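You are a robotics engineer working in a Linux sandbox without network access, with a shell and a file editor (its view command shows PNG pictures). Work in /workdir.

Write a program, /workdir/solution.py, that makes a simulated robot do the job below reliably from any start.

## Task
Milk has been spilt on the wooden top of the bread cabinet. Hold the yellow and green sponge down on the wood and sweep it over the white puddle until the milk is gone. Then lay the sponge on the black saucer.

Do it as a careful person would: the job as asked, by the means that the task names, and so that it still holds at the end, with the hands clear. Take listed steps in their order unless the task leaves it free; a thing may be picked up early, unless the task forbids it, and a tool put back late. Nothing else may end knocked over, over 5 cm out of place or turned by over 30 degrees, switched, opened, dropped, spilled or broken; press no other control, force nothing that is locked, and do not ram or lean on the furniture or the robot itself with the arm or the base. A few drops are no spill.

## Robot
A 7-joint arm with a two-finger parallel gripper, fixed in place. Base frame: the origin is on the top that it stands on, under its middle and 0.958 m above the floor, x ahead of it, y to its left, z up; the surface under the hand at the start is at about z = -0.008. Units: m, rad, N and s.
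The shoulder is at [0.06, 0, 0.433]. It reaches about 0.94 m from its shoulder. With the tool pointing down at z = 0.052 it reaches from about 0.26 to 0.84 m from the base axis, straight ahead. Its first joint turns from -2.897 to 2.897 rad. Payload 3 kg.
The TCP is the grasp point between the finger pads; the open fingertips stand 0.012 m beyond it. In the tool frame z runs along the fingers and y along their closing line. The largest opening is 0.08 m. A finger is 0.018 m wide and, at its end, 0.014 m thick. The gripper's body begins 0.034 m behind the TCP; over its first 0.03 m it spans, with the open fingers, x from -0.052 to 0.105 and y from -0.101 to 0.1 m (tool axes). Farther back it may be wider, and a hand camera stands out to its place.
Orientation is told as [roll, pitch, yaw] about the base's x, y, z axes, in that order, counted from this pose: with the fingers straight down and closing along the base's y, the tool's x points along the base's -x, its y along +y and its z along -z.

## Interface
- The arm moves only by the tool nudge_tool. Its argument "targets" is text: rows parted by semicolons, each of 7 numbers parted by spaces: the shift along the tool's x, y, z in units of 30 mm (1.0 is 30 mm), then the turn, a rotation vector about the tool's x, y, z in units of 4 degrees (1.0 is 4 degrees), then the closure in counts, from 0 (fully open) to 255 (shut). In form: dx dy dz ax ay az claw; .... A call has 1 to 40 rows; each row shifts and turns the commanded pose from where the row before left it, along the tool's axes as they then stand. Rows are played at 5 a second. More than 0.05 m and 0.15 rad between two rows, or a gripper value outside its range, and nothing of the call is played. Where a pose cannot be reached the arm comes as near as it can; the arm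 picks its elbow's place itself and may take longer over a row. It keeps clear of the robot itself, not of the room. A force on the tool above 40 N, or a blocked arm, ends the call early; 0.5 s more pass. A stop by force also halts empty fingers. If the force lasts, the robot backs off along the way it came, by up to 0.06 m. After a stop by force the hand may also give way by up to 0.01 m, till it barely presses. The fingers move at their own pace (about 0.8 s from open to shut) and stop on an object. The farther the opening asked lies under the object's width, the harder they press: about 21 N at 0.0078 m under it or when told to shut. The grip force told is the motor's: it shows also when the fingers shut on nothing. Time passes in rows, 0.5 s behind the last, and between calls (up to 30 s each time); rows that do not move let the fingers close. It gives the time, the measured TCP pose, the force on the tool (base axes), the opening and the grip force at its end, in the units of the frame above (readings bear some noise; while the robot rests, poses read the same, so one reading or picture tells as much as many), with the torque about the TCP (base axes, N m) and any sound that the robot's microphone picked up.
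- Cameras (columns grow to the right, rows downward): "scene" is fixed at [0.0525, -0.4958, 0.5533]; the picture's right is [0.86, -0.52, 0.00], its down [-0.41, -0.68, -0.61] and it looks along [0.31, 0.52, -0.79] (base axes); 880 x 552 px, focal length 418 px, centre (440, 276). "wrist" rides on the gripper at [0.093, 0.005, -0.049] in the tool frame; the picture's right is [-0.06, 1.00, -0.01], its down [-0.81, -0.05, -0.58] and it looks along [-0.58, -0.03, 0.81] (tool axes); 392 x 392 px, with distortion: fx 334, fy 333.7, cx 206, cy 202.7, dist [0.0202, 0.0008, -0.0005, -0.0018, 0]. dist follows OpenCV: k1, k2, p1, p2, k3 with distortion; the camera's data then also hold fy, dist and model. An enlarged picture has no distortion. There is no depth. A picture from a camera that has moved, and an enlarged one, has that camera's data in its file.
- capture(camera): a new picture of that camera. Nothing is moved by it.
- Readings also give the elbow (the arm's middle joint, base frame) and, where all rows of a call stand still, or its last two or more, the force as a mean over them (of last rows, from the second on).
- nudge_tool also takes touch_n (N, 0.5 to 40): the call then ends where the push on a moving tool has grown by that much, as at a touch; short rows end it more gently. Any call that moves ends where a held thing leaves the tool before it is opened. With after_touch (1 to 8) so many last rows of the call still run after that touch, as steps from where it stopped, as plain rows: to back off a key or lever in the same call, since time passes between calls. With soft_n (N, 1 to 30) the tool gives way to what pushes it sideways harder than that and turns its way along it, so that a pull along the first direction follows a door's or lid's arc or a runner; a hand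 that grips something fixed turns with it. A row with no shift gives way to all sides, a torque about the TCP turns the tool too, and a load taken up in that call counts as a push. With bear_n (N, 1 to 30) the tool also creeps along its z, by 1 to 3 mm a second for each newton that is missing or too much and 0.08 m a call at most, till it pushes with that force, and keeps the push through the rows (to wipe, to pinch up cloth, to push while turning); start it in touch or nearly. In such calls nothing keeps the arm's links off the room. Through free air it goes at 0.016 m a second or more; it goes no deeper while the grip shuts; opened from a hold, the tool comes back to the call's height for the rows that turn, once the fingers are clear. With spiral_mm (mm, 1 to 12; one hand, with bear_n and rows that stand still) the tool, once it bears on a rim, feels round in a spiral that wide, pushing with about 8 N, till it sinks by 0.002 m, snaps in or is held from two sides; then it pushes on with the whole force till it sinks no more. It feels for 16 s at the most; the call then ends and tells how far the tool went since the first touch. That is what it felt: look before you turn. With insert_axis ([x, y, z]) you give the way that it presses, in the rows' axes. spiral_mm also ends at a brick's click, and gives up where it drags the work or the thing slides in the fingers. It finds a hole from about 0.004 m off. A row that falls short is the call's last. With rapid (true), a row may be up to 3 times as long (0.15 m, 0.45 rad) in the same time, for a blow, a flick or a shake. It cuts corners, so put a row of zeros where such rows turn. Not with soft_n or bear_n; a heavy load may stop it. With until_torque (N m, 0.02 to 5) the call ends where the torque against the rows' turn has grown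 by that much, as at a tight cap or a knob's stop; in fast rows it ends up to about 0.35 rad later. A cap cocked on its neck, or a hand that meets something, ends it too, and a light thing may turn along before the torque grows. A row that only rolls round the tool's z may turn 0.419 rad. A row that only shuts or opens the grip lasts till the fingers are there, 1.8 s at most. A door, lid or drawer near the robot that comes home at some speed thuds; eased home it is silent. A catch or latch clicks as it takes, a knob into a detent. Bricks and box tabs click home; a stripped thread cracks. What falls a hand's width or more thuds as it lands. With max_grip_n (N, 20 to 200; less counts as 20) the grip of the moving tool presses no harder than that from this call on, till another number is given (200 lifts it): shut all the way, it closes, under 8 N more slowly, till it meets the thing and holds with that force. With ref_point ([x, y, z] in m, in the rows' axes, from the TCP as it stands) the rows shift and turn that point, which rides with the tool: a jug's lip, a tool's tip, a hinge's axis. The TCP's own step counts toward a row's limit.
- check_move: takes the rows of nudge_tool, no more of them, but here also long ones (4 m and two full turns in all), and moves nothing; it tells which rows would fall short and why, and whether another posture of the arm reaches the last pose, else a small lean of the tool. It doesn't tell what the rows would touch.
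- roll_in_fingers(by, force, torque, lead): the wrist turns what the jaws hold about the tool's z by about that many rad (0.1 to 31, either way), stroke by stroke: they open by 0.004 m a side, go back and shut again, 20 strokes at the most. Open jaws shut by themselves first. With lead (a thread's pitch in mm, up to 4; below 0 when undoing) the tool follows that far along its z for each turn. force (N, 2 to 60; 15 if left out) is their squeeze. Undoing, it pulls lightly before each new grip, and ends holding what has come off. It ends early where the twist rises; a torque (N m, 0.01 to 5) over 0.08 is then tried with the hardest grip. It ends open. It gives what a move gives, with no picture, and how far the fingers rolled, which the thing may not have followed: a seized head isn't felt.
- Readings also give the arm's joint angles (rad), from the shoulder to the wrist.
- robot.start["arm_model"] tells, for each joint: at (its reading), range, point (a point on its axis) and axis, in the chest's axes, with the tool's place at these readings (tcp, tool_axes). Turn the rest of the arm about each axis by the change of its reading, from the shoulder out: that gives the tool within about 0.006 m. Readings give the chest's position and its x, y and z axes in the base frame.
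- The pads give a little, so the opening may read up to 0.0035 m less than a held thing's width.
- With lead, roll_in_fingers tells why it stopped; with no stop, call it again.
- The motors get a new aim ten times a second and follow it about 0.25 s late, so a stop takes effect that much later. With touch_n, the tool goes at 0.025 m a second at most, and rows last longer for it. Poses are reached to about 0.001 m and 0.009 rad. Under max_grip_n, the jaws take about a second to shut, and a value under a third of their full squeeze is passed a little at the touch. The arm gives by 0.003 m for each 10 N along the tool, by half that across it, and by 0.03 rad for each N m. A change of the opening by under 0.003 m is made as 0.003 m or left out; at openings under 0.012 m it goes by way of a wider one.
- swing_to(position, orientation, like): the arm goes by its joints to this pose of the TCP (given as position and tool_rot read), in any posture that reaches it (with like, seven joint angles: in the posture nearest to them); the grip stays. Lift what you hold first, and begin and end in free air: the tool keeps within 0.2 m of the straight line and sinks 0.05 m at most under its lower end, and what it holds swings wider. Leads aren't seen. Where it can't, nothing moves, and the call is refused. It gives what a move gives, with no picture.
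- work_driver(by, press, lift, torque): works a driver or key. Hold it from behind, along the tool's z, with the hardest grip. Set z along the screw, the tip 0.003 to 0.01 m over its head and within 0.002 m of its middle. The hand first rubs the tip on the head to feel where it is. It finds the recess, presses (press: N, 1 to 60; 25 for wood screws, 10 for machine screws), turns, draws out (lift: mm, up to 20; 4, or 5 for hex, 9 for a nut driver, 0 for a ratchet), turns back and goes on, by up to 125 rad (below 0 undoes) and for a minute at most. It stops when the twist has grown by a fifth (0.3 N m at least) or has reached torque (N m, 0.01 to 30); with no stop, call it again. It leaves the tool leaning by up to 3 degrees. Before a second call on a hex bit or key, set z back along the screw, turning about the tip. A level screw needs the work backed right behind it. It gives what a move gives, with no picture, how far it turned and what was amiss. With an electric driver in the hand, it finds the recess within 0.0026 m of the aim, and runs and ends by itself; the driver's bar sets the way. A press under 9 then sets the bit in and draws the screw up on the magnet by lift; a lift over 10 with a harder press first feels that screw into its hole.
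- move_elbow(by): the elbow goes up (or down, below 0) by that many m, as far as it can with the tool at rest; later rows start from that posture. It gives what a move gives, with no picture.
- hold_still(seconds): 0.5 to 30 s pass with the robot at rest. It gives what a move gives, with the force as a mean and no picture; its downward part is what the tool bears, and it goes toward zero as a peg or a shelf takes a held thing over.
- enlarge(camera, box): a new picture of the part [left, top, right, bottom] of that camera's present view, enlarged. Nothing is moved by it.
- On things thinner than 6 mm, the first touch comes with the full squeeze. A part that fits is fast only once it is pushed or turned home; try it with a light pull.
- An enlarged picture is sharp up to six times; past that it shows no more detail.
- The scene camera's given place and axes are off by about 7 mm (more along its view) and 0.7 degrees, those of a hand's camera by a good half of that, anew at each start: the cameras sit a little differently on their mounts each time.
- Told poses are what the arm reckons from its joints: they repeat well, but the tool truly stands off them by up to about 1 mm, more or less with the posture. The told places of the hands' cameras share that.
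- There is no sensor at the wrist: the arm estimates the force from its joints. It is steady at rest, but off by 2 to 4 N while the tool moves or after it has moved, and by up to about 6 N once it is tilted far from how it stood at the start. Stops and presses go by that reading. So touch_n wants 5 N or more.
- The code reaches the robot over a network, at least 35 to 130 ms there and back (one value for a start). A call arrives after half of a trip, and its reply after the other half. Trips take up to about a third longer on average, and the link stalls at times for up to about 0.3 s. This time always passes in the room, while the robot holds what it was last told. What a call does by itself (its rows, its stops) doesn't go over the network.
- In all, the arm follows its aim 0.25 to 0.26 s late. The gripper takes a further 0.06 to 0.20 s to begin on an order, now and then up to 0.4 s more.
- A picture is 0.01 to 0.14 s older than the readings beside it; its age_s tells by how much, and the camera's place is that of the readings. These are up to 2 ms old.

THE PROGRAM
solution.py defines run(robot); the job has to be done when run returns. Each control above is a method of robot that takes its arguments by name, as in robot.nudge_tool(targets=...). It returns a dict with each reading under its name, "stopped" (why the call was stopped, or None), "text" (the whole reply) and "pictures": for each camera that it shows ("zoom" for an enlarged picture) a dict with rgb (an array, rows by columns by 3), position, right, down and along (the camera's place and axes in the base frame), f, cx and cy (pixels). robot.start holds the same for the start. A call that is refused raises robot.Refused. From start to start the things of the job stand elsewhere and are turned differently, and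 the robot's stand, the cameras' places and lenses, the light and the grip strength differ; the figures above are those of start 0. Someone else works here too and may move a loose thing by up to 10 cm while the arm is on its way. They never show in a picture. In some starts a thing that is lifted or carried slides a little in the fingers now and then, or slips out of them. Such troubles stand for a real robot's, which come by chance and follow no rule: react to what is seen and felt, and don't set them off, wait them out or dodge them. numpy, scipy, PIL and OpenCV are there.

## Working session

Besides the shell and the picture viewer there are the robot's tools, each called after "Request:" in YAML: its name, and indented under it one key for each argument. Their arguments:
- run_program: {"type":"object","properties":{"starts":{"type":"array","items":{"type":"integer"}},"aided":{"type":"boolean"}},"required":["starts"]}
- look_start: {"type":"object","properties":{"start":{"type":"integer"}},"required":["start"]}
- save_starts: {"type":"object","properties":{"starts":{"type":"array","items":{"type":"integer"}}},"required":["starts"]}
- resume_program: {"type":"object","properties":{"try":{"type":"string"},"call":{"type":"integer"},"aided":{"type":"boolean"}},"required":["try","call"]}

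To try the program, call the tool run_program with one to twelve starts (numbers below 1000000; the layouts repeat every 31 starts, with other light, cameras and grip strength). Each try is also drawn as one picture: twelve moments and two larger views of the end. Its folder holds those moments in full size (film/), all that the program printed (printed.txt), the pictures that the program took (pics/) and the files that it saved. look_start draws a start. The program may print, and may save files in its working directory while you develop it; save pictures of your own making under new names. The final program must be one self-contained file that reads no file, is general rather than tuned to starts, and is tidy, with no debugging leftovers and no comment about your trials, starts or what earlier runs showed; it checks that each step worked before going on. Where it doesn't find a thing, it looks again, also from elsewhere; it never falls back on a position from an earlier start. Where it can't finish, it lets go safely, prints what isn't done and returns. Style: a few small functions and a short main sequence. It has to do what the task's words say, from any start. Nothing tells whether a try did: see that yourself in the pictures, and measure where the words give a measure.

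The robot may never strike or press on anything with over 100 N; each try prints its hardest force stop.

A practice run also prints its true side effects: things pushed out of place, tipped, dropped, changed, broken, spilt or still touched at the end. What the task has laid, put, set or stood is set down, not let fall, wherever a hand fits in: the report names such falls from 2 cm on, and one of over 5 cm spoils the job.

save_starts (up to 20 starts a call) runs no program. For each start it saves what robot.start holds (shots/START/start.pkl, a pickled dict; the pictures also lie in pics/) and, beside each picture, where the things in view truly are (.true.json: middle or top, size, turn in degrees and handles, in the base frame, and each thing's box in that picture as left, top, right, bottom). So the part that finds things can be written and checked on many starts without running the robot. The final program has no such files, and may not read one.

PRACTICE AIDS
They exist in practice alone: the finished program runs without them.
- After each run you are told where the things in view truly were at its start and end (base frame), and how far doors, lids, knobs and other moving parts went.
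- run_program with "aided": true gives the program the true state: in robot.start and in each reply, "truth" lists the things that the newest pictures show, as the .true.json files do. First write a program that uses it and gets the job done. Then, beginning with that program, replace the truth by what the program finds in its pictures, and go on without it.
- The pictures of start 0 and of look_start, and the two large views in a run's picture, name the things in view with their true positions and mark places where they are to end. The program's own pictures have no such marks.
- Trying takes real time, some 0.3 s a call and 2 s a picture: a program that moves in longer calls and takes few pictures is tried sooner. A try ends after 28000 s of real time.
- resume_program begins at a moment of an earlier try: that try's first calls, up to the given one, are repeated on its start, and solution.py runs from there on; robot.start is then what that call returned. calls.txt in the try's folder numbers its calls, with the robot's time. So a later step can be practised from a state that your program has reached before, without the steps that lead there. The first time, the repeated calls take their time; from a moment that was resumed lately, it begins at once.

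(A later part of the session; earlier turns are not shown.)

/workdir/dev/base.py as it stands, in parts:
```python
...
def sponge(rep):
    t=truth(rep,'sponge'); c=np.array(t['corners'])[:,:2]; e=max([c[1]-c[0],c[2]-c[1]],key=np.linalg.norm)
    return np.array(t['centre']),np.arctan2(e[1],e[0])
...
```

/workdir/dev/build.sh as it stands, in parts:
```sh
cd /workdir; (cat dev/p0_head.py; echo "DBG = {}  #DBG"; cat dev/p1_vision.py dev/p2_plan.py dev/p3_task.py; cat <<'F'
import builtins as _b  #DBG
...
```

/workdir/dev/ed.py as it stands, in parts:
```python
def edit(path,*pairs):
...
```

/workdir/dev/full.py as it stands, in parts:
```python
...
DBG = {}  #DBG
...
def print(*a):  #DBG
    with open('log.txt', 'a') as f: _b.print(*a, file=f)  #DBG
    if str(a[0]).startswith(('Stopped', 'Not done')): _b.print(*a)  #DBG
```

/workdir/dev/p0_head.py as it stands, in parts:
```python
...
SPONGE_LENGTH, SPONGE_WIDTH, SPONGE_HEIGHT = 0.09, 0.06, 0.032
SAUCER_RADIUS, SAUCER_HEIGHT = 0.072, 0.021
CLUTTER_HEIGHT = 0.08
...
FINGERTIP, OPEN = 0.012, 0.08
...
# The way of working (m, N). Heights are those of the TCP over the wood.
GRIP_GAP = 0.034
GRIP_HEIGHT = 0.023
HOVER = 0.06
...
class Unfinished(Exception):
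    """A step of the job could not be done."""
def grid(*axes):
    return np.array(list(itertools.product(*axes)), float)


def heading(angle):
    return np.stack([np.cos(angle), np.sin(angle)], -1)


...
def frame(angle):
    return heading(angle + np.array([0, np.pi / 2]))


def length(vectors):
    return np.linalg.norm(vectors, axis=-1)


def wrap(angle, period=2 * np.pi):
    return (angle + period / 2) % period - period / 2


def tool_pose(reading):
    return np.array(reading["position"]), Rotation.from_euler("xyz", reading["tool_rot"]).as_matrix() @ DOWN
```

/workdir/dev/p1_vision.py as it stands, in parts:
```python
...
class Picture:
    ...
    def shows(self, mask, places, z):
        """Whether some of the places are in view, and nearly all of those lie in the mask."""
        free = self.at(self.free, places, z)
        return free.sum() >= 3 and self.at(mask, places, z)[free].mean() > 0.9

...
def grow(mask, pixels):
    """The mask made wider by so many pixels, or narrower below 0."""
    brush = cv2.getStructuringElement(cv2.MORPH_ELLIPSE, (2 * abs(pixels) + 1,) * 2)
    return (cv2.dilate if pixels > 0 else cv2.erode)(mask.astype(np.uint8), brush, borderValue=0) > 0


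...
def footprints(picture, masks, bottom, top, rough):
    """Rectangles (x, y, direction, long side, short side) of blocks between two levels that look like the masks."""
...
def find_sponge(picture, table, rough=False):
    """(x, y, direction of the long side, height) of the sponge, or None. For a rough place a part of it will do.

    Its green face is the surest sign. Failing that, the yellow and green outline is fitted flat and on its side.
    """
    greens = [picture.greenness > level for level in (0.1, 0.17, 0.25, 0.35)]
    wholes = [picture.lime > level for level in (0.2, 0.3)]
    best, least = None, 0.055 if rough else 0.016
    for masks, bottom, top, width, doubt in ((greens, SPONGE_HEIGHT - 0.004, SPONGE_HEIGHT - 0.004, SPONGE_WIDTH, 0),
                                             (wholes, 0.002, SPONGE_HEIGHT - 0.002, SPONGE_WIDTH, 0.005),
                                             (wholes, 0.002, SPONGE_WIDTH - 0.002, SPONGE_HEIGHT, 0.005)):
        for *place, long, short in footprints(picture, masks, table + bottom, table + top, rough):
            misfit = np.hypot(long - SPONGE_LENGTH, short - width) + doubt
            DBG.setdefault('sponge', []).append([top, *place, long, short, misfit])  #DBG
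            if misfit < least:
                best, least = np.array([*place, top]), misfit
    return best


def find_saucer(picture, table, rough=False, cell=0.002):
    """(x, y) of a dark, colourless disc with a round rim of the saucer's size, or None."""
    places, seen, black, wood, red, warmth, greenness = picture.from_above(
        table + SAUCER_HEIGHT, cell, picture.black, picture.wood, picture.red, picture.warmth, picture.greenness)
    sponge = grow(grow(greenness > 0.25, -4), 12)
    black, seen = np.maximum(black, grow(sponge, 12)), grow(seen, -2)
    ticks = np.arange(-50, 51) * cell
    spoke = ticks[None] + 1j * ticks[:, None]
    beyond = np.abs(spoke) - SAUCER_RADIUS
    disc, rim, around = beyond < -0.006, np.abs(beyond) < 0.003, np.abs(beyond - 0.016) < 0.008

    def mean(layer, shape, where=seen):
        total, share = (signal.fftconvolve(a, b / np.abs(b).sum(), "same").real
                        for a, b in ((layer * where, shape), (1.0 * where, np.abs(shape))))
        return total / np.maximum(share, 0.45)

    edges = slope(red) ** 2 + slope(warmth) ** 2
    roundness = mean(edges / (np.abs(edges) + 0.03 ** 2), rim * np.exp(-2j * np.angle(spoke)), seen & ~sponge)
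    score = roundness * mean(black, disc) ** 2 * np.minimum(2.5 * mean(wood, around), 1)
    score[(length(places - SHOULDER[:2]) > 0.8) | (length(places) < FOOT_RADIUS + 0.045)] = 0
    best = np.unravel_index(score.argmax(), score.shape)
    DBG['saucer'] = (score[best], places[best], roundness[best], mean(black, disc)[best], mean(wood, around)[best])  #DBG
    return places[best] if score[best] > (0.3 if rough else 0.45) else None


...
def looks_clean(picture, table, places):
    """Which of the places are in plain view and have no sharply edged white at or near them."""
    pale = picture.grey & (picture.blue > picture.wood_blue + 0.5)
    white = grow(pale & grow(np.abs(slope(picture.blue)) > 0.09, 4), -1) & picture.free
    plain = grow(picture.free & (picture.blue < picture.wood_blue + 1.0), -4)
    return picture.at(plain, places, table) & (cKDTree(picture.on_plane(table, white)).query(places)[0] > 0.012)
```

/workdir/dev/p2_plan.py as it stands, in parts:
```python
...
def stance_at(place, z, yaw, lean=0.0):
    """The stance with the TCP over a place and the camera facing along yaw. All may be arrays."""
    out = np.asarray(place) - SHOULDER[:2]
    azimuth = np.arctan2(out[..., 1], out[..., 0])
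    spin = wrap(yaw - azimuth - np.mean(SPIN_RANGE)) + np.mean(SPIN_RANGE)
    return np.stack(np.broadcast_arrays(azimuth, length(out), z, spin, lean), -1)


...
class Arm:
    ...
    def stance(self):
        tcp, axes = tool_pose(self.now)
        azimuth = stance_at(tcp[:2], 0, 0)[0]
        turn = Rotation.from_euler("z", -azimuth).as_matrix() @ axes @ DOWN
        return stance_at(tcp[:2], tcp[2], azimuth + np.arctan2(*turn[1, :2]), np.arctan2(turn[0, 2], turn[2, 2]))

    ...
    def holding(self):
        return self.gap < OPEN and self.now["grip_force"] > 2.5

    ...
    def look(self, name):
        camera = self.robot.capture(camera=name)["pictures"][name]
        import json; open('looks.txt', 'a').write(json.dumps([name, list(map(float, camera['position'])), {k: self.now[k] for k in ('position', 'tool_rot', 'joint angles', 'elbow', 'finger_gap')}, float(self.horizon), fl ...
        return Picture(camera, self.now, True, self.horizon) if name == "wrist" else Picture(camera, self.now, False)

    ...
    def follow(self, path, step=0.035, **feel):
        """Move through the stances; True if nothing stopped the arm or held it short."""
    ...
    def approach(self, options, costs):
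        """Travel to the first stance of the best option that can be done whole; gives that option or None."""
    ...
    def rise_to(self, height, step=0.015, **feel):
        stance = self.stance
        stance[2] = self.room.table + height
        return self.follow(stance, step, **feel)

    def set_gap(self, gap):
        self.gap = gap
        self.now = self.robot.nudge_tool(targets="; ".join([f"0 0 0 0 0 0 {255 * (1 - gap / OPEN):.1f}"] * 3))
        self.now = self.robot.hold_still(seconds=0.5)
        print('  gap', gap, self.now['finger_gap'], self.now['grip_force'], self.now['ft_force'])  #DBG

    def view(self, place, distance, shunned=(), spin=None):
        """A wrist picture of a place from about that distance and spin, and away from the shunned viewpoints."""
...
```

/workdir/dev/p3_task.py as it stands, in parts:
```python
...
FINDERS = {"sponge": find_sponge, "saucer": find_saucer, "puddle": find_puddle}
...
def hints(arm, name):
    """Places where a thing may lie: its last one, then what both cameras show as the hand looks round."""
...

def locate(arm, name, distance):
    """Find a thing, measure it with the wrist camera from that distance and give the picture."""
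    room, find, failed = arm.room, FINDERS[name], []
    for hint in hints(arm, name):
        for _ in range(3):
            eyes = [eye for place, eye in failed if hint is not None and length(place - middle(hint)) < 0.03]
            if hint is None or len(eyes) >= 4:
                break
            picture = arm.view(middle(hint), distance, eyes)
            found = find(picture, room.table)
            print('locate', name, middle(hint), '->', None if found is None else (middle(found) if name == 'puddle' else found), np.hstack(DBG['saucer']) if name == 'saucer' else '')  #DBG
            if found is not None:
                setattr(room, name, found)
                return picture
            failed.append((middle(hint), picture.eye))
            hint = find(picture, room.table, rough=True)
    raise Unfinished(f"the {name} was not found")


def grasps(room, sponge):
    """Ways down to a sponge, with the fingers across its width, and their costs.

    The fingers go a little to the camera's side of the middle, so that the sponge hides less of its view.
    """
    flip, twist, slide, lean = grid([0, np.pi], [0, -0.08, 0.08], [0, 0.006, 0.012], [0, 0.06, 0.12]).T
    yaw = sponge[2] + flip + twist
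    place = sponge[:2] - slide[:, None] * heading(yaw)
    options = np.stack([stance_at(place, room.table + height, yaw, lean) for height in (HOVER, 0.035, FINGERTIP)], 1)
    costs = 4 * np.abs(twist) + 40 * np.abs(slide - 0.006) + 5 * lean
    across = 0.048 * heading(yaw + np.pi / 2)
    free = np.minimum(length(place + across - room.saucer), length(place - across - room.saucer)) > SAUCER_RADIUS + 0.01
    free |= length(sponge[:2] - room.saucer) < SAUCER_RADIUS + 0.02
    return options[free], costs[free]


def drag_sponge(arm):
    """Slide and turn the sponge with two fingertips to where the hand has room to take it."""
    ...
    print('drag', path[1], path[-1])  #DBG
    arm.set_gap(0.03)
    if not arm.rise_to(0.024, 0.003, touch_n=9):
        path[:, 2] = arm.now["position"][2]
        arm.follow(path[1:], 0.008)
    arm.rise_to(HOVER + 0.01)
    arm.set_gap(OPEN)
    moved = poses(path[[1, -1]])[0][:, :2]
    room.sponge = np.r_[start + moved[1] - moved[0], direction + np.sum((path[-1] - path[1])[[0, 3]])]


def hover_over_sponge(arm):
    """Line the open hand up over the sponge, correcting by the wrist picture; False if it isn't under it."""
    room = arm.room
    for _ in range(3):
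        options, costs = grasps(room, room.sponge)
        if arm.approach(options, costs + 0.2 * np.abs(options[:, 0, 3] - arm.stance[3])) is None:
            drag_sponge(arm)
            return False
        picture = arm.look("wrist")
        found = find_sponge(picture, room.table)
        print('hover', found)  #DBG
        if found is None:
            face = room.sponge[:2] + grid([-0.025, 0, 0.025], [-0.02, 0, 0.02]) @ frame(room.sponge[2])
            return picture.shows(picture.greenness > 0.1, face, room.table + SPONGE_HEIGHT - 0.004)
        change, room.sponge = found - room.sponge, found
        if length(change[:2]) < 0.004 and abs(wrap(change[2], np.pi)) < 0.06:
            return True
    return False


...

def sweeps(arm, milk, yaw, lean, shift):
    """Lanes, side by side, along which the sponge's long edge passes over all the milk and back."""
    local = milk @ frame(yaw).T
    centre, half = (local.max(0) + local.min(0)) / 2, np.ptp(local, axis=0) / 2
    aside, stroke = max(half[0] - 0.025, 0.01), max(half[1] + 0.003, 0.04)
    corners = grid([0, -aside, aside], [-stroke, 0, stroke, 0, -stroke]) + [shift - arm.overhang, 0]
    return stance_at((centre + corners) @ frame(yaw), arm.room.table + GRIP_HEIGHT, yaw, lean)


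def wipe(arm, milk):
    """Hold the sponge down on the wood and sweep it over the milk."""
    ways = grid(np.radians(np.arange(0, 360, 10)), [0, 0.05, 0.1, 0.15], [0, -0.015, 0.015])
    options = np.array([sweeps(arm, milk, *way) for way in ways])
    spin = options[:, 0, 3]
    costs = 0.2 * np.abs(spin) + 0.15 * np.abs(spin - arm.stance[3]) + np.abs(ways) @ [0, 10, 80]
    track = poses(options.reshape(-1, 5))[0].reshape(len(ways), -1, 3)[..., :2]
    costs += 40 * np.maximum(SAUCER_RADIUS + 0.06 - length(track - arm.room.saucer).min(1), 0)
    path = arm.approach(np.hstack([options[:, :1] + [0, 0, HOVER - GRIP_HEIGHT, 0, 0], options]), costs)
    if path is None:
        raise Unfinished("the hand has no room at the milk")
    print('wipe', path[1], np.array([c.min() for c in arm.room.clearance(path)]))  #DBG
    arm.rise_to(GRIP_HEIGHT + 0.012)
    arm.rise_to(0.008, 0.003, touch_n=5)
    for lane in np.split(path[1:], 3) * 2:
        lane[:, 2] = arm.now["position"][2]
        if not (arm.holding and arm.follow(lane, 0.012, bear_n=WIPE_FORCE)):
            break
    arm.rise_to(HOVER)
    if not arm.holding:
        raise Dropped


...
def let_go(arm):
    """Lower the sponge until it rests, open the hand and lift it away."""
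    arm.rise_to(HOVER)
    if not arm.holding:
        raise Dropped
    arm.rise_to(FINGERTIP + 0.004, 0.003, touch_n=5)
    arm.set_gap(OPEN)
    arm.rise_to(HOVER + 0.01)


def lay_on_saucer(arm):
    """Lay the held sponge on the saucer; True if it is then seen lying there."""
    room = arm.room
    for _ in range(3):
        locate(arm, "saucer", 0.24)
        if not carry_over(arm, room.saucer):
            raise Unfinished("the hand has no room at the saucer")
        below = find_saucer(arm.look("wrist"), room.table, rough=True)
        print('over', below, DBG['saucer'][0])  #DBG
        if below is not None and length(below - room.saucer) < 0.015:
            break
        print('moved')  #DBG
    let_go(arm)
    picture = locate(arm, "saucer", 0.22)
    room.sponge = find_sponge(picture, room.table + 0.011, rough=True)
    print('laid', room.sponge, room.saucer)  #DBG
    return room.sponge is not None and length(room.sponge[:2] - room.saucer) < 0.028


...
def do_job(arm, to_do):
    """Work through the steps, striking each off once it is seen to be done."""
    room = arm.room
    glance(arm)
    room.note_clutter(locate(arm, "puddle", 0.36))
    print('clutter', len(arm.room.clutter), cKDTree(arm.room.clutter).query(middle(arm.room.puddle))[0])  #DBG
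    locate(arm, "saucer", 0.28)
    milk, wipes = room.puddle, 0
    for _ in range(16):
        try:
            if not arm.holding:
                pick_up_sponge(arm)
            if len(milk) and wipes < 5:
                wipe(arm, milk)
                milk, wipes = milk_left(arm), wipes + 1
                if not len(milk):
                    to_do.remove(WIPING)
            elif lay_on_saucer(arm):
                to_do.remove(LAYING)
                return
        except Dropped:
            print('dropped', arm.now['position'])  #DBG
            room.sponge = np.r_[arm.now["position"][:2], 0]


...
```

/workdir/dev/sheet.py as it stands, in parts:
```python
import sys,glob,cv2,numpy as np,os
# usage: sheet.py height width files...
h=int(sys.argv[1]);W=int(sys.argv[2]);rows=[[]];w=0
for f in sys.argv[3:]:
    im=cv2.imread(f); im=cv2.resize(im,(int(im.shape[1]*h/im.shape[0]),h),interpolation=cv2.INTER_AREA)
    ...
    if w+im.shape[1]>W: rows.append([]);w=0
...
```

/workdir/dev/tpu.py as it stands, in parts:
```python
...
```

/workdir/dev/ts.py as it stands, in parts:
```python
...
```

```bash
cd /workdir && python3 - <<'E'
import sys;sys.path.insert(0,'dev')
from ed import edit
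edit('dev/p1_vision.py',
(("    best, least = None, 0.055","def find_saucer"),'''    fits = []
    for masks, bottom, top, width in ((greens, SPONGE_HEIGHT - 0.004, SPONGE_HEIGHT - 0.004, SPONGE_WIDTH),
                                      (wholes, 0.002, SPONGE_HEIGHT - 0.002, SPONGE_WIDTH),
                                      (wholes, 0.002, SPONGE_WIDTH - 0.002, SPONGE_HEIGHT)):
        for *place, long, short in footprints(picture, masks, table + bottom, table + top, rough):
            misfit = np.hypot(long - SPONGE_LENGTH, short - width)
            DBG.setdefault('sponge', []).append([top, *place, long, short, misfit])  #DBG
            if misfit < (0.055 if rough and masks is greens else 0.017):
                fits.append((misfit >= 0.017, masks is wholes, misfit, *place, top))
    return np.array(min(fits)[3:]) if fits else None


'''),
("plain = grow(picture.free & (picture.blue < picture.wood_blue + 1.0), -4)",
 """sponge = grow(picture.lime > 0.3, -3)
    plain = grow(picture.free & ~sponge & (picture.blue < picture.wood_blue + 1.0), -4)"""))
edit('dev/p3_task.py',
(("def locate","def grasps"),'''def locate(arm, name, distance):
    """Find a thing, and give the wrist picture from that distance that confirms it where it was expected."""
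    room, find, failed = arm.room, FINDERS[name], []
    for place in (middle(hint) for hint in hints(arm, name) if hint is not None):
        tries = 2
        while len(eyes := [eye for spot, eye in failed if length(spot - place) < 0.04]) < tries and len(failed) < 24:
            picture = arm.view(place, distance, eyes)
            found = find(picture, room.table)
            print('locate', name, place, '->', None if found is None else (middle(found) if name == 'puddle' else found), np.hstack(DBG['saucer']) if name == 'saucer' else '')  #DBG
            if found is not None and length(middle(found) - place) < 0.05:
                setattr(room, name, found)
                return picture
            failed.append((place, picture.eye))
            found = find(picture, room.table, rough=True)
            if found is not None and length(middle(found) - place) < 0.15:
                place, tries = middle(found), 6
    raise Unfinished(f"the {name} was not found")


def on_saucer(room, sponge):
    return length(sponge[:2] - room.saucer) < SAUCER_RADIUS + 0.02


'''),
("free |= length(sponge[:2] - room.saucer) < SAUCER_RADIUS + 0.02","free |= on_saucer(room, sponge)"),
("""    room.sponge = np.r_[start + moved[1] - moved[0], direction + np.sum((path[-1] - path[1])[[0, 3]])]
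""",'''    room.sponge[:2] += moved[1] - moved[0]


def tip_sponge(arm):
    """Push a sponge that stands on its side over with one finger, toward the open wood."""
    room = arm.room
    place, way = room.sponge[:2], heading(room.sponge[2] + np.pi / 2)
    way *= np.copysign(1, way @ (middle(room.puddle) - place))
    flip, lean = grid([0, np.pi], [0, 0.15, 0.3, 0.45]).T
    options = np.stack([stance_at(place + far * way, room.table + height, room.sponge[2] + flip, lean)
                        for far, height in ((0, 0.09), (0, HOVER), (0.06, HOVER))], 1)
    path = arm.approach(options, 4 * lean + 0.2 * np.abs(options[:, 0, 3] - arm.stance[3]))
    if path is None:
        raise Unfinished("the hand has no room at the sponge")
    print('topple', room.sponge)  #DBG
    arm.follow(path[1:], 0.005, touch_n=10)
    room.sponge[:2] += 0.045 * way
'''),
(("""        options, costs = grasps(room, room.sponge)""","def sweeps"),'''        if room.sponge[3] > SPONGE_HEIGHT:
            tip_sponge(arm)
            return False
        options, costs = grasps(room, room.sponge)
        if arm.approach(options, costs + 0.2 * np.abs(options[:, 0, 3] - arm.stance[3])) is None:
            drag_sponge(arm)
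            return False
        picture, base = arm.look("wrist"), room.table + SAUCER_FLOOR * on_saucer(room, room.sponge)
        found = find_sponge(picture, base)
        print('hover', found)  #DBG
        if found is None:
            face = room.sponge[:2] + grid([-0.025, 0, 0.025], [-0.02, 0, 0.02]) @ frame(room.sponge[2])
            return picture.shows(picture.lime > 0.2, face, base + room.sponge[3])
        change, room.sponge = found - room.sponge, found
        along, across = np.abs(frame(found[2]) @ change[:2])
        if along < 0.01 and across < 0.004 and abs(wrap(change[2], np.pi)) < 0.07 and change[3] < 0.01:
            return True
    return False


def pick_up_sponge(arm):
    """Straddle the sponge, feel for the wood with the fingertips and grip just above it."""
    room = arm.room
    for _ in range(8):
        if arm.height < HOVER - 0.005:
            arm.rise_to(HOVER)
        if arm.gap < OPEN:
            arm.set_gap(OPEN)
        locate(arm, "sponge", 0.19)
        if not hover_over_sponge(arm):
            continue
        if arm.rise_to(0.034, 0.004, touch_n=6):
            arm.rise_to(-0.008, 0.0012, touch_n=6)
        print('touch', arm.height, arm.now['wrist_torque'])  #DBG
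        raised = on_saucer(room, room.sponge)
        if abs(arm.height - FINGERTIP - 0.008 * raised) > 0.016:
            continue
        tcp, axes = tool_pose(arm.now)
        arm.overhang = (tcp[:2] - room.sponge[:2]) @ axes[:2, 0]
        if not raised:
            arm.overhang += FINGERTIP - arm.height  # the slanted view turns an error of height into one of place
            room.table = tcp[2] - FINGERTIP
        arm.rise_to(max(GRIP_HEIGHT, arm.height + 0.005))
        arm.set_gap(GRIP_GAP)
        arm.rise_to(HOVER)
        print('overhang', arm.overhang, arm.horizon)  #DBG
        if arm.holding:
            return
    raise Unfinished("the sponge could not be picked up")


'''),
("""    arm.rise_to(0.008, 0.003, touch_n=5)
    for lane""","""    if arm.rise_to(0.004, 0.002, touch_n=5):
        raise Unfinished("no wood was felt under the sponge")
    for lane"""),
("""    arm.rise_to(FINGERTIP + 0.004, 0.003, touch_n=5)
    arm.set_gap(OPEN)
    arm.rise_to(HOVER + 0.01)""","""    arm.rise_to(FINGERTIP + 0.004, 0.002, touch_n=5)
    arm.set_gap(LOOSE_GAP)
    arm.rise_to(arm.height + 0.008)
    arm.set_gap(OPEN)
    arm.rise_to(HOVER + 0.015)"""),
("room.sponge = find_sponge(picture, room.table + 0.011, rough=True)","room.sponge = find_sponge(picture, room.table + SAUCER_FLOOR, rough=True)"),
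("""room.sponge = np.r_[arm.now["position"][:2], 0]""","""room.sponge[:2] = arm.now["position"][:2]"""))
edit('dev/p0_head.py',("SAUCER_RADIUS, SAUCER_HEIGHT = 0.072, 0.021","SAUCER_RADIUS, SAUCER_HEIGHT, SAUCER_FLOOR = 0.072, 0.021, 0.011"),
("GRIP_GAP = 0.034","GRIP_GAP, LOOSE_GAP = 0.034, 0.067"))
edit('dev/p2_plan.py',("return self.gap < OPEN and self.now","return self.gap == GRIP_GAP and self.now"))
E
sh dev/build.sh; python3 dev/ts.py; python3 dev/tpu.py | awk '$7>$5 || NF!=12' | head -40
```

```text
shots/40/pics/000_scene.png 0.1 [ 0.224 -0.213] None [-0.331  0.197  1.366  0.03 ] [1. 1. 1.]
shots/40/pics/000_wrist.png 0.1 [ 0.224 -0.213] None [ 0.294 -0.487  2.449  0.058] [1. 1. 1.]
shots/80/pics/000_scene.png 1.0 [0.206 0.223] [0.197 0.183 0.602 0.028] [0.197 0.183 0.602 0.028] [0.001 0.009 1.   ]
[[0.    0.002 0.015]
 [0.002 0.003 0.019]
 [0.005 0.008 0.038]
 [0.01  0.014 0.05 ]
 [0.013 0.016 0.056]
 [0.015 1.    1.   ]]
shots/2/pics/000_scene.png vis 0.00 true 0.00 false 0.29 [-0.156  0.399  0.285  0.113  0.075]
shots/5/pics/000_scene.png vis 1.00 true 1.00 false 0.28 [ 0.046 -0.277  0.278  0.071  0.04 ]
shots/33/pics/000_scene.png vis 1.00 true 0.00 false 0.14 
shots/38/pics/000_wrist.png vis 0.00 true 0.00 false 0.37 [0.709 0.323 0.372 0.078 0.038]
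shots/42/pics/000_wrist.png vis 1.00 true 0.79 false 0.14 
shots/44/pics/000_wrist.png vis 0.00 true 0.00 false 0.28 [ 0.627 -0.177  0.285  0.075  0.037]
shots/62/pics/000_scene.png vis 1.00 true 0.68 false 0.31 [ 0.147 -0.346  0.308  0.149  0.116]
shots/63/pics/000_scene.png vis 1.00 true 0.81 false 0.26 [ 0.02  -0.213  0.257  0.084  0.056]
shots/64/pics/000_scene.png vis 1.00 true 1.00 false 0.36 [ 0.081 -0.277  0.364  0.142  0.084]
shots/68/pics/000_scene.png vis 1.00 true 1.00 false 0.37 [ 0.028 -0.08   0.367  0.09   0.047]
shots/69/pics/000_wrist.png vis 0.00 true 0.00 false 0.27 [ 0.494 -0.152  0.267  0.07   0.035]
shots/70/pics/000_wrist.png vis 0.00 true 0.00 false 0.36 [0.446 0.244 0.355 0.104 0.066]
shots/74/pics/000_scene.png vis 0.81 true 0.95 false 0.28 [ 0.114 -0.33   0.279  0.11   0.065]
shots/95/pics/000_scene.png vis 1.00 true 0.15 false 0.29 [ 0.361 -0.487  0.289  0.142  0.069]
shots/96/pics/000_scene.png vis 1.00 true 1.00 false 0.36 [ 0.411 -0.078  0.361  0.081  0.041]
shots/104/pics/000_wrist.png vis 1.00 true 1.00 false 0.33 [ 0.617 -0.209  0.326  0.101  0.049]
shots/105/pics/000_wrist.png vis 1.00 true 1.00 false 0.25 [ 0.248 -0.575  0.254  0.069  0.04 ]
runs/008_start2/pics/012_wrist.png vis 0.00 true 0.00 false 0.57 [-0.227  0.463  0.575  0.116  0.065]
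runs/008_start3/pics/006_wrist.png vis 1.00 true 0.76 false 0.02 
runs/010_start11/pics/003_wrist.png vis 1.00 true 0.61 false 0.06 
runs/010_start11/pics/008_wrist.png vis 1.00 true 1.00 false 0.30 [ 0.39  -0.332  0.301  0.087  0.055]
runs/010_start14/pics/003_wrist.png vis 1.00 true 0.48 false 0.00 
runs/011_start34/pics/023_wrist.png vis 0.00 true 0.00 false 0.32 [ 0.369 -0.028  0.317  0.089  0.045]
runs/011_start34/pics/027_wrist.png vis 0.00 true 0.00 false 0.27 [ 0.286 -0.109  0.271  0.078  0.054]
runs/011_start34/pics/041_wrist.png vis 1.00 true 0.73 false 0.33 [ 0.633 -0.103  0.334  0.065  0.046]
runs/011_start35/pics/003_wrist.png vis 1.00 true 0.55 false 0.19 
runs/011_start36/pics/003_wrist.png vis 1.00 true 0.63 false 0.05 
runs/011_start36/pics/011_wrist.png vis 1.00 true 0.60 false 0.05 
runs/011_start36/pics/035_wrist.png vis 0.00 true 0.00 false 0.27 [ 0.326 -0.415  0.267  0.065  0.036]
runs/011_start36/pics/057_wrist.png vis 1.00 true 1.00 false 0.35 [ 0.549 -0.044  0.349  0.124  0.061]
runs/011_start38/pics/003_wrist.png vis 1.00 true 0.52 false 0.14 
runs/011_start39/pics/003_wrist.png vis 1.00 true 0.00 false 0.00 
runs/011_start39/pics/030_wrist.png vis 0.19 true 0.00 false 0.32 [0.023 0.138 0.323 0.082 0.06 ]
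runs/011_start42/pics/003_wrist.png vis 1.00 true 0.63 false 0.25 
335 36.03544497489929 [[0.072 0.039]
 [0.074 0.048]
 [0.085 0.071]
 [0.091 0.076]
 [0.093 0.076]]
```

Request:
run_program:
  starts: [39,36,43,44,45,46,47,48,49,50,62,63]

```text
start 39: the program ran to its end; ended at 115 s after 76 calls; force stops 0; side effects: none; picture: runs/014_start39/film.png
truly, at the start (base frame, m): sponge middle [0.28, 0.054, 0.007]; saucer middle [0.145, 0.316, 0.002], turned 131.0 degrees; bread roll middle [0.631, 0.194, 0.019]; roll basket middle [0.687, 0.174, 0.026], turned -20.0 degrees; bread roll middle [0.739, 0.155, 0.019]
truly, at the end (base frame, m): sponge middle [0.144, 0.316, 0.018]; saucer middle [0.145, 0.316, 0.002], turned 131.0 degrees
truly, parts that move: utensil drawer slides from 0 (shut) to 340 (open) mm: 0 at the start, 0 to 0 on the way, 0 at the end; order pad drawer slides from 0 (shut) to 340 (open) mm: 0 at the start, 0 to 0 on the way, 0 at the end

start 36: the program ran to its end; ended at 94 s after 63 calls; force stops 0; side effects: none; picture: runs/014_start36/film.png
truly, at the start (base frame, m): sponge middle [0.299, 0.112, 0.011]; saucer middle [0.225, 0.492, 0.005], turned 152.0 degrees
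truly, at the end (base frame, m): sponge middle [0.227, 0.496, 0.022]; saucer middle [0.225, 0.492, 0.005], turned 152.0 degrees

start 43: the program ran to its end; ended at 172 s after 111 calls; force stops 0; side effects: none; picture: runs/014_start43/film.png
truly, at the start (base frame, m): sponge middle [0.022, -0.195, 0.015]; saucer middle [0.44, 0.009, 0.01], turned 16.0 degrees
truly, at the end (base frame, m): sponge middle [0.443, 0.014, 0.027]; saucer middle [0.44, 0.009, 0.01], turned 16.0 degrees
truly, parts that move: utensil drawer slides from 0 (shut) to 340 (open) mm: 0 at the start, 0 to 0 on the way, 0 at the end; order pad drawer slides from 0 (shut) to 340 (open) mm: 0 at the start, 0 to 0 on the way, 0 at the end

start 44: the program ran to its end; ended at 96 s after 67 calls; force stops 0; side effects: none; picture: runs/014_start44/film.png
truly, at the start (base frame, m): sponge middle [0.389, -0.085, 0.01]; saucer middle [0.328, 0.222, 0.005], turned 9.0 degrees
truly, at the end (base frame, m): sponge middle [0.33, 0.224, 0.021]; saucer middle [0.327, 0.223, 0.005], turned 9.0 degrees
truly, parts that move: utensil drawer slides from 0 (shut) to 340 (open) mm: 35.5 at the start, 35.5 to 35.5 on the way, 35.5 at the end; order pad drawer slides from 0 (shut) to 340 (open) mm: 0 at the start, 0 to 0 on the way, 0 at the end

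start 45: the program ran to its end; ended at 92 s after 61 calls; force stops 0; side effects: none; picture: runs/014_start45/film.png
truly, at the start (base frame, m): sponge middle [0.233, 0.374, 0.009]; saucer middle [0.403, 0.391, 0.003], turned 90.0 degrees; bread roll middle [0.827, 0.332, 0.02]
truly, at the end (base frame, m): sponge middle [0.404, 0.389, 0.02]; saucer middle [0.403, 0.391, 0.003], turned 90.0 degrees
truly, parts that move: utensil drawer slides from 0 (shut) to 340 (open) mm: 54.1 at the start, 54.1 to 54.1 on the way, 54.1 at the end; order pad drawer slides from 0 (shut) to 340 (open) mm: 0 at the start, 0 to 0 on the way, 0 at the end

start 46: the program ran to its end; ended at 112 s after 66 calls; force stops 0; side effects: none; picture: runs/014_start46/film.png
truly, at the start (base frame, m): sponge middle [0.076, 0.311, 0.012]; saucer middle [0.429, 0.351, 0.006], turned -148.0 degrees
truly, at the end (base frame, m): sponge middle [0.433, 0.349, 0.023]; saucer middle [0.429, 0.351, 0.006], turned -148.0 degrees; bread roll middle [0.828, 0.192, 0.023]

start 47: the program ran to its end; ended at 118 s after 83 calls; force stops 0; side effects: none; picture: runs/014_start47/film.png
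truly, at the start (base frame, m): sponge middle [0.037, -0.191, 0.015]; saucer middle [0.304, -0.111, 0.009], turned 56.0 degrees
truly, at the end (base frame, m): sponge middle [0.306, -0.112, 0.026]; saucer middle [0.305, -0.112, 0.009], turned 56.0 degrees

start 48: the program ran to its end; ended at 154 s after 96 calls; force stops 0; side effects: none; picture: runs/014_start48/film.png
truly, at the start (base frame, m): sponge middle [0.015, -0.216, 0.01]; saucer middle [0.223, 0.153, 0.005], turned -55.0 degrees
truly, at the end (base frame, m): sponge middle [0.23, 0.145, 0.022]; saucer middle [0.227, 0.152, 0.005], turned -52.0 degrees
truly, parts that move: utensil drawer slides from 0 (shut) to 340 (open) mm: 0 at the start, 0 to 0 on the way, 0 at the end

start 49: the program ran to its end; ended at 110 s after 64 calls; force stops 0; side effects: none; picture: runs/014_start49/film.png
truly, at the start (base frame, m): sponge middle [0.206, 0.223, 0.01]; saucer middle [0.392, 0.332, 0.004], turned -93.0 degrees
truly, at the end (base frame, m): sponge middle [0.392, 0.333, 0.02]; saucer middle [0.392, 0.332, 0.004], turned -93.0 degrees
truly, parts that move: utensil drawer slides from 0 (shut) to 340 (open) mm: 0 at the start, 0 to 0 on the way, 0 at the end; order pad drawer slides from 0 (shut) to 340 (open) mm: 0 at the start, 0 to 0 on the way, 0 at the end

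start 50: the program ran to its end; ended at 80 s after 53 calls; force stops 0; side effects: none; picture: runs/014_start50/film.png
truly, at the start (base frame, m): sponge middle [0.068, -0.232, 0.014]; saucer middle [0.263, -0.332, 0.009], turned -149.0 degrees
truly, at the end (base frame, m): sponge middle [0.269, -0.339, 0.027]; saucer middle [0.263, -0.332, 0.009], turned -149.0 degrees

start 62: the program ran to its end; ended at 103 s after 62 calls; force stops 0; side effects: none; picture: runs/014_start62/film.png
truly, at the start (base frame, m): sponge middle [0.051, -0.249, 0.008]; saucer middle [0.265, -0.03, 0.003], turned -98.0 degrees
truly, at the end (base frame, m): sponge middle [0.26, -0.035, 0.02]; saucer middle [0.268, -0.029, 0.003], turned -98.0 degrees

start 63: the program ran to its end; ended at 144 s after 76 calls; force stops 0; side effects: none; picture: runs/014_start63/film.png
truly, at the start (base frame, m): sponge middle [0.231, 0.205, 0.006]; saucer middle [0.361, 0.172, 0.001], turned 168.0 degrees
truly, at the end (base frame, m): sponge middle [0.362, 0.175, 0.017]; saucer middle [0.361, 0.172, 0.001], turned 168.0 degrees
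```

```bash
cd /workdir; python3 dev/sum.py 014; tail -qn1 runs/014_*/log.txt | sort | uniq -c; for s in 43 48; do echo == $s; grep -E '^(locate|hover|drag|topple|touch|over|laid|doubt)|no appr' runs/014_start$s/log.txt | cut -c1-150; done; ls runs/014_start43/film
```

```text
36 pu! pu sa(0.70) sp h h T8 o10 W(l0. f0.052 c0.068) d1 d0 sa(0.81) sa(0.63)
39 pu! pu sa!(0.36) sa(0.52) sp h h h T5 o9 W(l0. f0.052 c0.038) d0 sa(0.62) sa(0.60)
43 pu sa(0.86) sp NOAP DRAG sp NOAP DRAG sp! sp NOAP DRAG sp h! T15 o3 W(l0. f0.052 c0.068) d0 sa(0.88) sa(0.90)
44 pu sa(0.81) sp h T22 LEFT o-10 sp h T-4 o13 W(l0. f0.052 c0.068) d0 sa(0.83) sa(0.81)
45 pu sa(0.82) sp h h T5 o12 W(l0. f0.052 c0.068) d0 sa(0.92) sa(0.91)
46 pu sa(0.75) sp h h T8 o10 W(l0. f0.052 c1.) d0 sa(0.79) sa(0.84)
47 pu sa(0.79) sp NOAP DRAG sp h T14 o-2 W(l0. f0.052 c1.) d0 sa(0.80) MOVED sa(0.66) MOVED sa(0.69) MOVED sa(0.62)
48 pu sa(0.84) sp NOAP DRAG sp h! T6 o11 W(l0. f0.052 c1.) d0 sa(0.53) MOVED sa(0.87) MOVED sa!(0.28) sa(0.77) MOVED sa(0.55)
49 pu! pu sa(0.87) sp h T6 o9 W(l0. f0.052 c0.068) d0 sa(0.62) sa(0.74)
50 pu sa(0.89) sp h T17 o-8 W(l0. f0.052 c1.) d0 sa(0.75) sa(0.76)
62 pu sa(0.67) sp h h T6 o12 W(l0. f0.052 c1.) d0 sa(0.87) sa(0.76)
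63 pu sa(0.78) sp NOAP DRAG sp h T2 o13 W(l0.05 f0.022 c0.062) d0 sa(0.78) sa(0.91)
     12 Done: the milk is gone and the sponge lies on the saucer.
== 43
locate puddle [ 0.332 -0.262] -> [ 0.35  -0.266] 
locate saucer [ 0.424 -0.002] -> [0.44  0.012] [0.863 0.44  0.012 0.863 1.    0.983]
locate sponge [ 0.013 -0.199] -> [ 0.025 -0.198  0.167  0.028] 
   no approach 54 0
drag [-1.766  0.193  0.038  3.504  0.3  ] [-1.673  0.239  0.038  3.411  0.3  ]
locate sponge [ 0.038 -0.246] -> [ 0.021 -0.214  0.159  0.028] 
   no approach 54 0
drag [-1.771  0.21   0.038  0.359  0.6  ] [-1.674  0.255  0.038  0.262  0.6  ]
locate sponge [ 0.036 -0.262] -> None 
locate sponge [ 0.034 -0.199] -> [ 0.034 -0.202  0.067  0.028] 
   no approach 54 0
drag [-1.719  0.195  0.038  3.357  0.4  ] [-1.635  0.242  0.038  3.273  0.4  ]
locate sponge [ 0.047 -0.25 ] -> [ 0.036 -0.251  0.071  0.028] 
hover None
touch 0.0147 [0.08, 0.0, -0.07]
overhang 0.0026887243898701977 -0.05237167404525436
doubtful 0
locate saucer [0.44  0.012] -> [0.436 0.012] [0.881 0.436 0.012 0.896 0.992 0.999]
over [0.434 0.012] 0.9004365688146752
locate saucer [0.436 0.012] -> [0.436 0.01 ] [0.9   0.436 0.01  0.9   1.    0.936]
laid [0.442 0.017 0.271 0.028] [0.436 0.01 ]
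== 48
locate puddle [ 0.306 -0.266] -> [ 0.307 -0.268] 
locate saucer [0.24  0.154] -> [0.222 0.146] [0.839 0.222 0.146 0.895 0.968 0.928]
locate sponge [ 0.025 -0.209] -> [ 0.013 -0.212  1.919  0.028] 
   no approach 54 0
drag [-1.809  0.209  0.038  2.157  0.6  ] [-1.711  0.254  0.038  2.059  0.6  ]
locate sponge [ 0.027 -0.26 ] -> [ 0.021 -0.258  1.801  0.028] 
hover None
touch 0.0064 [0.23, 0.22, 0.11]
overhang 0.0114618856708192 0.14894703222487501
doubtful 0
locate saucer [0.222 0.146] -> [0.194 0.13 ] [0.531 0.194 0.13  0.579 0.957 0.605]
over [0.234 0.152] 0.48777844635738077
locate saucer [0.194 0.13 ] -> [0.232 0.152] [0.872 0.232 0.152 0.909 0.98  0.876]
over None 0.148897075640345
locate saucer [0.232 0.152] -> None [0.283 0.23  0.15  0.611 0.681 0.786]
locate saucer [0.232 0.152] -> [0.228 0.148] [0.774 0.228 0.148 0.862 0.948 0.925]
over None 0.19600585291057515
locate saucer [0.228 0.148] -> [0.232 0.15 ] [0.548 0.232 0.15  0.771 0.843 0.783]
laid [0.236 0.143 0.169 0.028] [0.232 0.15 ]
00_0s.png
01_13s.png
02_31s.png
03_42s.png
04_55s.png
05_73s.png
06_84s.png
07_103s.png
08_117s.png
09_133s.png
10_161s.png
11_172s.png
```

```bash
cd /workdir && f(){ cut -c1-250 runs/014_start$1/log.txt | grep -v -E 'route|wall|bear_n|straighten' | sed -e 's/q \[[^]]*\]//' | cut -c1-170 | sed -n $2p; }; f 43 6,52; echo; f 44 5,24; grep -E '^(locate sau|over )' runs/014_start47/log.txt; python3 dev/sheet.py 260 1850 $(ls runs/014_start43/pics/*wrist.png | sed -n 4,9p) $(ls runs/014_start44/pics/*wrist.png | sed -n 4,7p) $(ls runs/014_start48/pics/*wrist.png | tail -8) $(ls runs/014_start47/pics/*wrist.png | tail -7) $(ls runs/014_start39/pics/*wrist.png | sed -n 4,5p)
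```

```text
  t13 21 {} [-1.711  0.234  0.118 -0.571  0.391] F [-0.5, -1.1, 1.5] g 0.0799 0.1   []
locate sponge [ 0.013 -0.199] -> [ 0.025 -0.198  0.167  0.028] 
   no approach 54 0
  t19 9 {} [-1.749  0.254  0.102  0.406  0.411] F [0.1, -0.4, 0.7] g 0.0799 0.0   []
  t22 10 {} [-1.763  0.252  0.087  1.456  0.419] F [-0.1, -2.0, -0.4] g 0.0799 0.0   []
  t25 9 {} [-1.767  0.245  0.077  2.394  0.419] F [-2.8, -2.5, 1.3] g 0.0799 0.0   []
  t28 11 {} [-1.763  0.192  0.066  3.503  0.301] F [-0.6, -3.4, 0.7] g 0.0799 0.1   []
drag [-1.766  0.193  0.038  3.504  0.3  ] [-1.673  0.239  0.038  3.411  0.3  ]
  gap 0.03 0.0303 0.0 [-0.6, -3.3, 1.1]
  t34 14 {'touch_n': 9} [-1.765  0.193  0.04   3.504  0.3  ] F [0.3, -1.0, 8.3] g 0.0299 0.1  stopped in row 12: the force on the tool changed by as much  []
  t36 7 {} [-1.675  0.237  0.041  3.407  0.31 ] F [-1.4, 2.3, 9.4] g 0.0299 0.0   []
  t37 2 {} [-1.677  0.238  0.068  3.409  0.304] F [1.1, -0.4, 1.9] g 0.0303 0.0   []
  gap 0.08 0.0796 0.0 [1.1, -0.5, 2.0]
  t42 3 {} [-1.635  0.293  0.121  3.408  0.178] F [-1.5, -1.5, 0.9] g 0.0796 0.0   []
locate sponge [ 0.038 -0.246] -> [ 0.021 -0.214  0.159  0.028] 
   no approach 54 0
  t46 10 {} [-1.683  0.266  0.102  2.392  0.32 ] F [-0.1, -1.1, 0.6] g 0.0796 0.2   []
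  t49 9 {} [-1.723  0.24   0.085  1.445  0.45 ] F [-1.8, -1.3, -0.3] g 0.0796 0.1   []
  t53 11 {} [-1.772  0.21   0.065  0.356  0.599] F [-0.3, -0.2, 0.4] g 0.0796 0.1   []
drag [-1.771  0.21   0.038  0.359  0.6  ] [-1.674  0.255  0.038  0.262  0.6  ]
  gap 0.03 0.0303 0.0 [-0.6, -0.3, 0.4]
  t58 14 {'touch_n': 9} [-1.773  0.21   0.04   0.357  0.599] F [0.7, -0.1, 7.8] g 0.0303 0.1  stopped in row 11: the force on the tool changed by as much  []
  t60 7 {} [-1.673  0.255  0.041  0.264  0.602] F [-1.1, -1.2, 5.6] g 0.0306 0.0   []
  t62 2 {} [-1.671  0.254  0.069  0.263  0.602] F [1.2, -0.8, 0.3] g 0.0306 0.1   []
  gap 0.08 0.0799 0.1 [1.3, -0.8, 0.4]
  t67 5 {} [-1.697  0.271  0.117  0.45   0.183] F [-0.7, -0.5, -1.1] g 0.0799 0.1   []
locate sponge [ 0.036 -0.262] -> None 
  t69 3 {} [-1.754  0.235  0.118  0.439  0.457] F [0.0, -3.6, 2.3] g 0.0799 0.0   []
locate sponge [ 0.034 -0.199] -> [ 0.034 -0.202  0.067  0.028] 
   no approach 54 0
  t72 9 {} [-1.744  0.223  0.102  1.351  0.444] F [-1.1, -2.4, 1.0] g 0.0799 0.0   []
  t75 10 {} [-1.729  0.209  0.083  2.383  0.42 ] F [-1.1, -1.3, 2.5] g 0.0799 0.1   []
  t79 9 {} [-1.719  0.194  0.065  3.356  0.4  ] F [-1.6, 0.2, 1.6] g 0.0799 0.1   []
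drag [-1.719  0.195  0.038  3.357  0.4  ] [-1.635  0.242  0.038  3.273  0.4  ]
  gap 0.03 0.0303 0.1 [-1.8, 0.3, 1.6]
  t84 14 {'touch_n': 9} [-1.718  0.195  0.038  3.354  0.4  ] F [-0.9, -1.7, 6.5] g 0.0299 0.1  stopped in row 13: the force on the tool changed by as much  []
  t86 7 {} [-1.636  0.24   0.038  3.269  0.41 ] F [-1.5, 3.8, 7.2] g 0.0299 0.1   []
  t88 3 {} [-1.636  0.241  0.069  3.271  0.403] F [-0.3, -1.6, 0.6] g 0.0303 0.1   []
  gap 0.08 0.0799 0.1 [-0.9, -1.3, 0.0]
  t93 3 {} [-1.636  0.3    0.111  3.356  0.174] F [-0.5, -2.3, 1.0] g 0.0799 0.1   []
locate sponge [ 0.047 -0.25 ] -> [ 0.036 -0.251  0.071  0.028] 
  t95 8 {} [-1.665  0.277  0.085  2.572  0.116] F [-0.7, -0.8, 2.8] g 0.0799 0.1   []
  t97 8 {} [-1.689  0.253  0.06   1.76   0.065] F [-1.8, -0.9, 2.2] g 0.0799 0.0   []
hover None
  t99 7 {'touch_n': 6} [-1.688  0.254  0.034  1.764  0.065] F [0.7, -1.9, 0.8] g 0.0799 0.0   []
  t103 36 {'touch_n': 6} [-1.687  0.254  0.015  1.763  0.065] F [0.4, 0.0, 2.4] g 0.0799 0.1  stopped in row 18: the force on the tool changed by as much  []
touch 0.0147 [0.08, 0.0, -0.07]

locate saucer [0.328 0.226] -> [0.314 0.216] [0.813 0.314 0.216 0.835 0.987 0.994]
  t9 9 {} [-0.224  0.337  0.12   0.097 -0.002] F [1.0, 1.1, -0.9] g 0.0799 0.1   []
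locate sponge [ 0.393 -0.081] -> [ 0.379 -0.081  0.227  0.028] 
  t11 4 {} [-0.254  0.324  0.06   0.483  0.003] F [0.9, 1.0, 1.5] g 0.0799 0.1   []
hover [ 0.374 -0.085  0.224  0.028]
  t13 7 {'touch_n': 6} [-0.255  0.323  0.034  0.48   0.005] F [-0.3, -1.0, 2.6] g 0.0799 0.0   []
  t16 36 {'touch_n': 6} [-0.257  0.324  0.022  0.482  0.003] F [3.3, 0.3, 5.3] g 0.0799 0.1  stopped in row 13: the force on the tool changed by as much  []
touch 0.0224 [-0.25, 0.23, -0.1]
  t17 1 {} [-0.258  0.323  0.032  0.483  0.004] F [3.4, -0.7, -1.6] g 0.0799 0.1   []
  gap 0.034 0.0356 4.1 [0.7, 1.1, 1.7]
  t21 3 {} [-0.258  0.323  0.069  0.483 -0.003] F [0.5, -0.9, 0.6] g 0.0244 0.0  stopped in row 3: the held thing left the tool; the commande []
overhang -0.010276497363485964 inf
  gap 0.08 0.0799 0.0 [0.4, -0.9, 0.5]
  t25 3 {} [-0.272  0.313  0.143  0.312 -0.001] F [2.2, 0.2, -0.7] g 0.0799 0.1   []
locate sponge [ 0.374 -0.085] -> [ 0.382 -0.088  0.172  0.028] 
  t27 3 {} [-0.274  0.329  0.07   0.447  0.002] F [2.2, 1.5, 1.0] g 0.0799 0.0   []
hover [ 0.376 -0.092  0.17   0.028]
  t29 7 {'touch_n': 6} [-0.273  0.329  0.045  0.446  0.001] F [-0.6, -0.3, 2.2] g 0.0799 0.0   []
  t36 36 {'touch_n': 6} [-0.271  0.33   0.006  0.444  0.004] F [2.9, -0.6, 3.2] g 0.0799 0.0  stopped in row 35: the force on the tool changed by as much  []
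touch -0.0039 [0.07, 0.25, 0.05]
locate saucer [ 0.298 -0.136] -> [ 0.3  -0.12] [ 0.788  0.3   -0.12   0.808  0.987  1.   ]
locate saucer [ 0.3  -0.12] -> [ 0.3   -0.114] [ 0.803  0.3   -0.114  0.811  0.995  1.   ]
over None 0.1560721156242527
locate saucer [ 0.3   -0.114] -> [ 0.304 -0.114] [ 0.656  0.304 -0.114  0.674  0.987  0.607]
over None 0.22373717331911383
locate saucer [ 0.304 -0.114] -> [ 0.302 -0.112] [ 0.687  0.302 -0.112  0.775  0.941  1.   ]
over None 0.17797298935414657
locate saucer [ 0.302 -0.112] -> [ 0.304 -0.114] [ 0.616  0.304 -0.114  0.616  1.     0.96 ]
```

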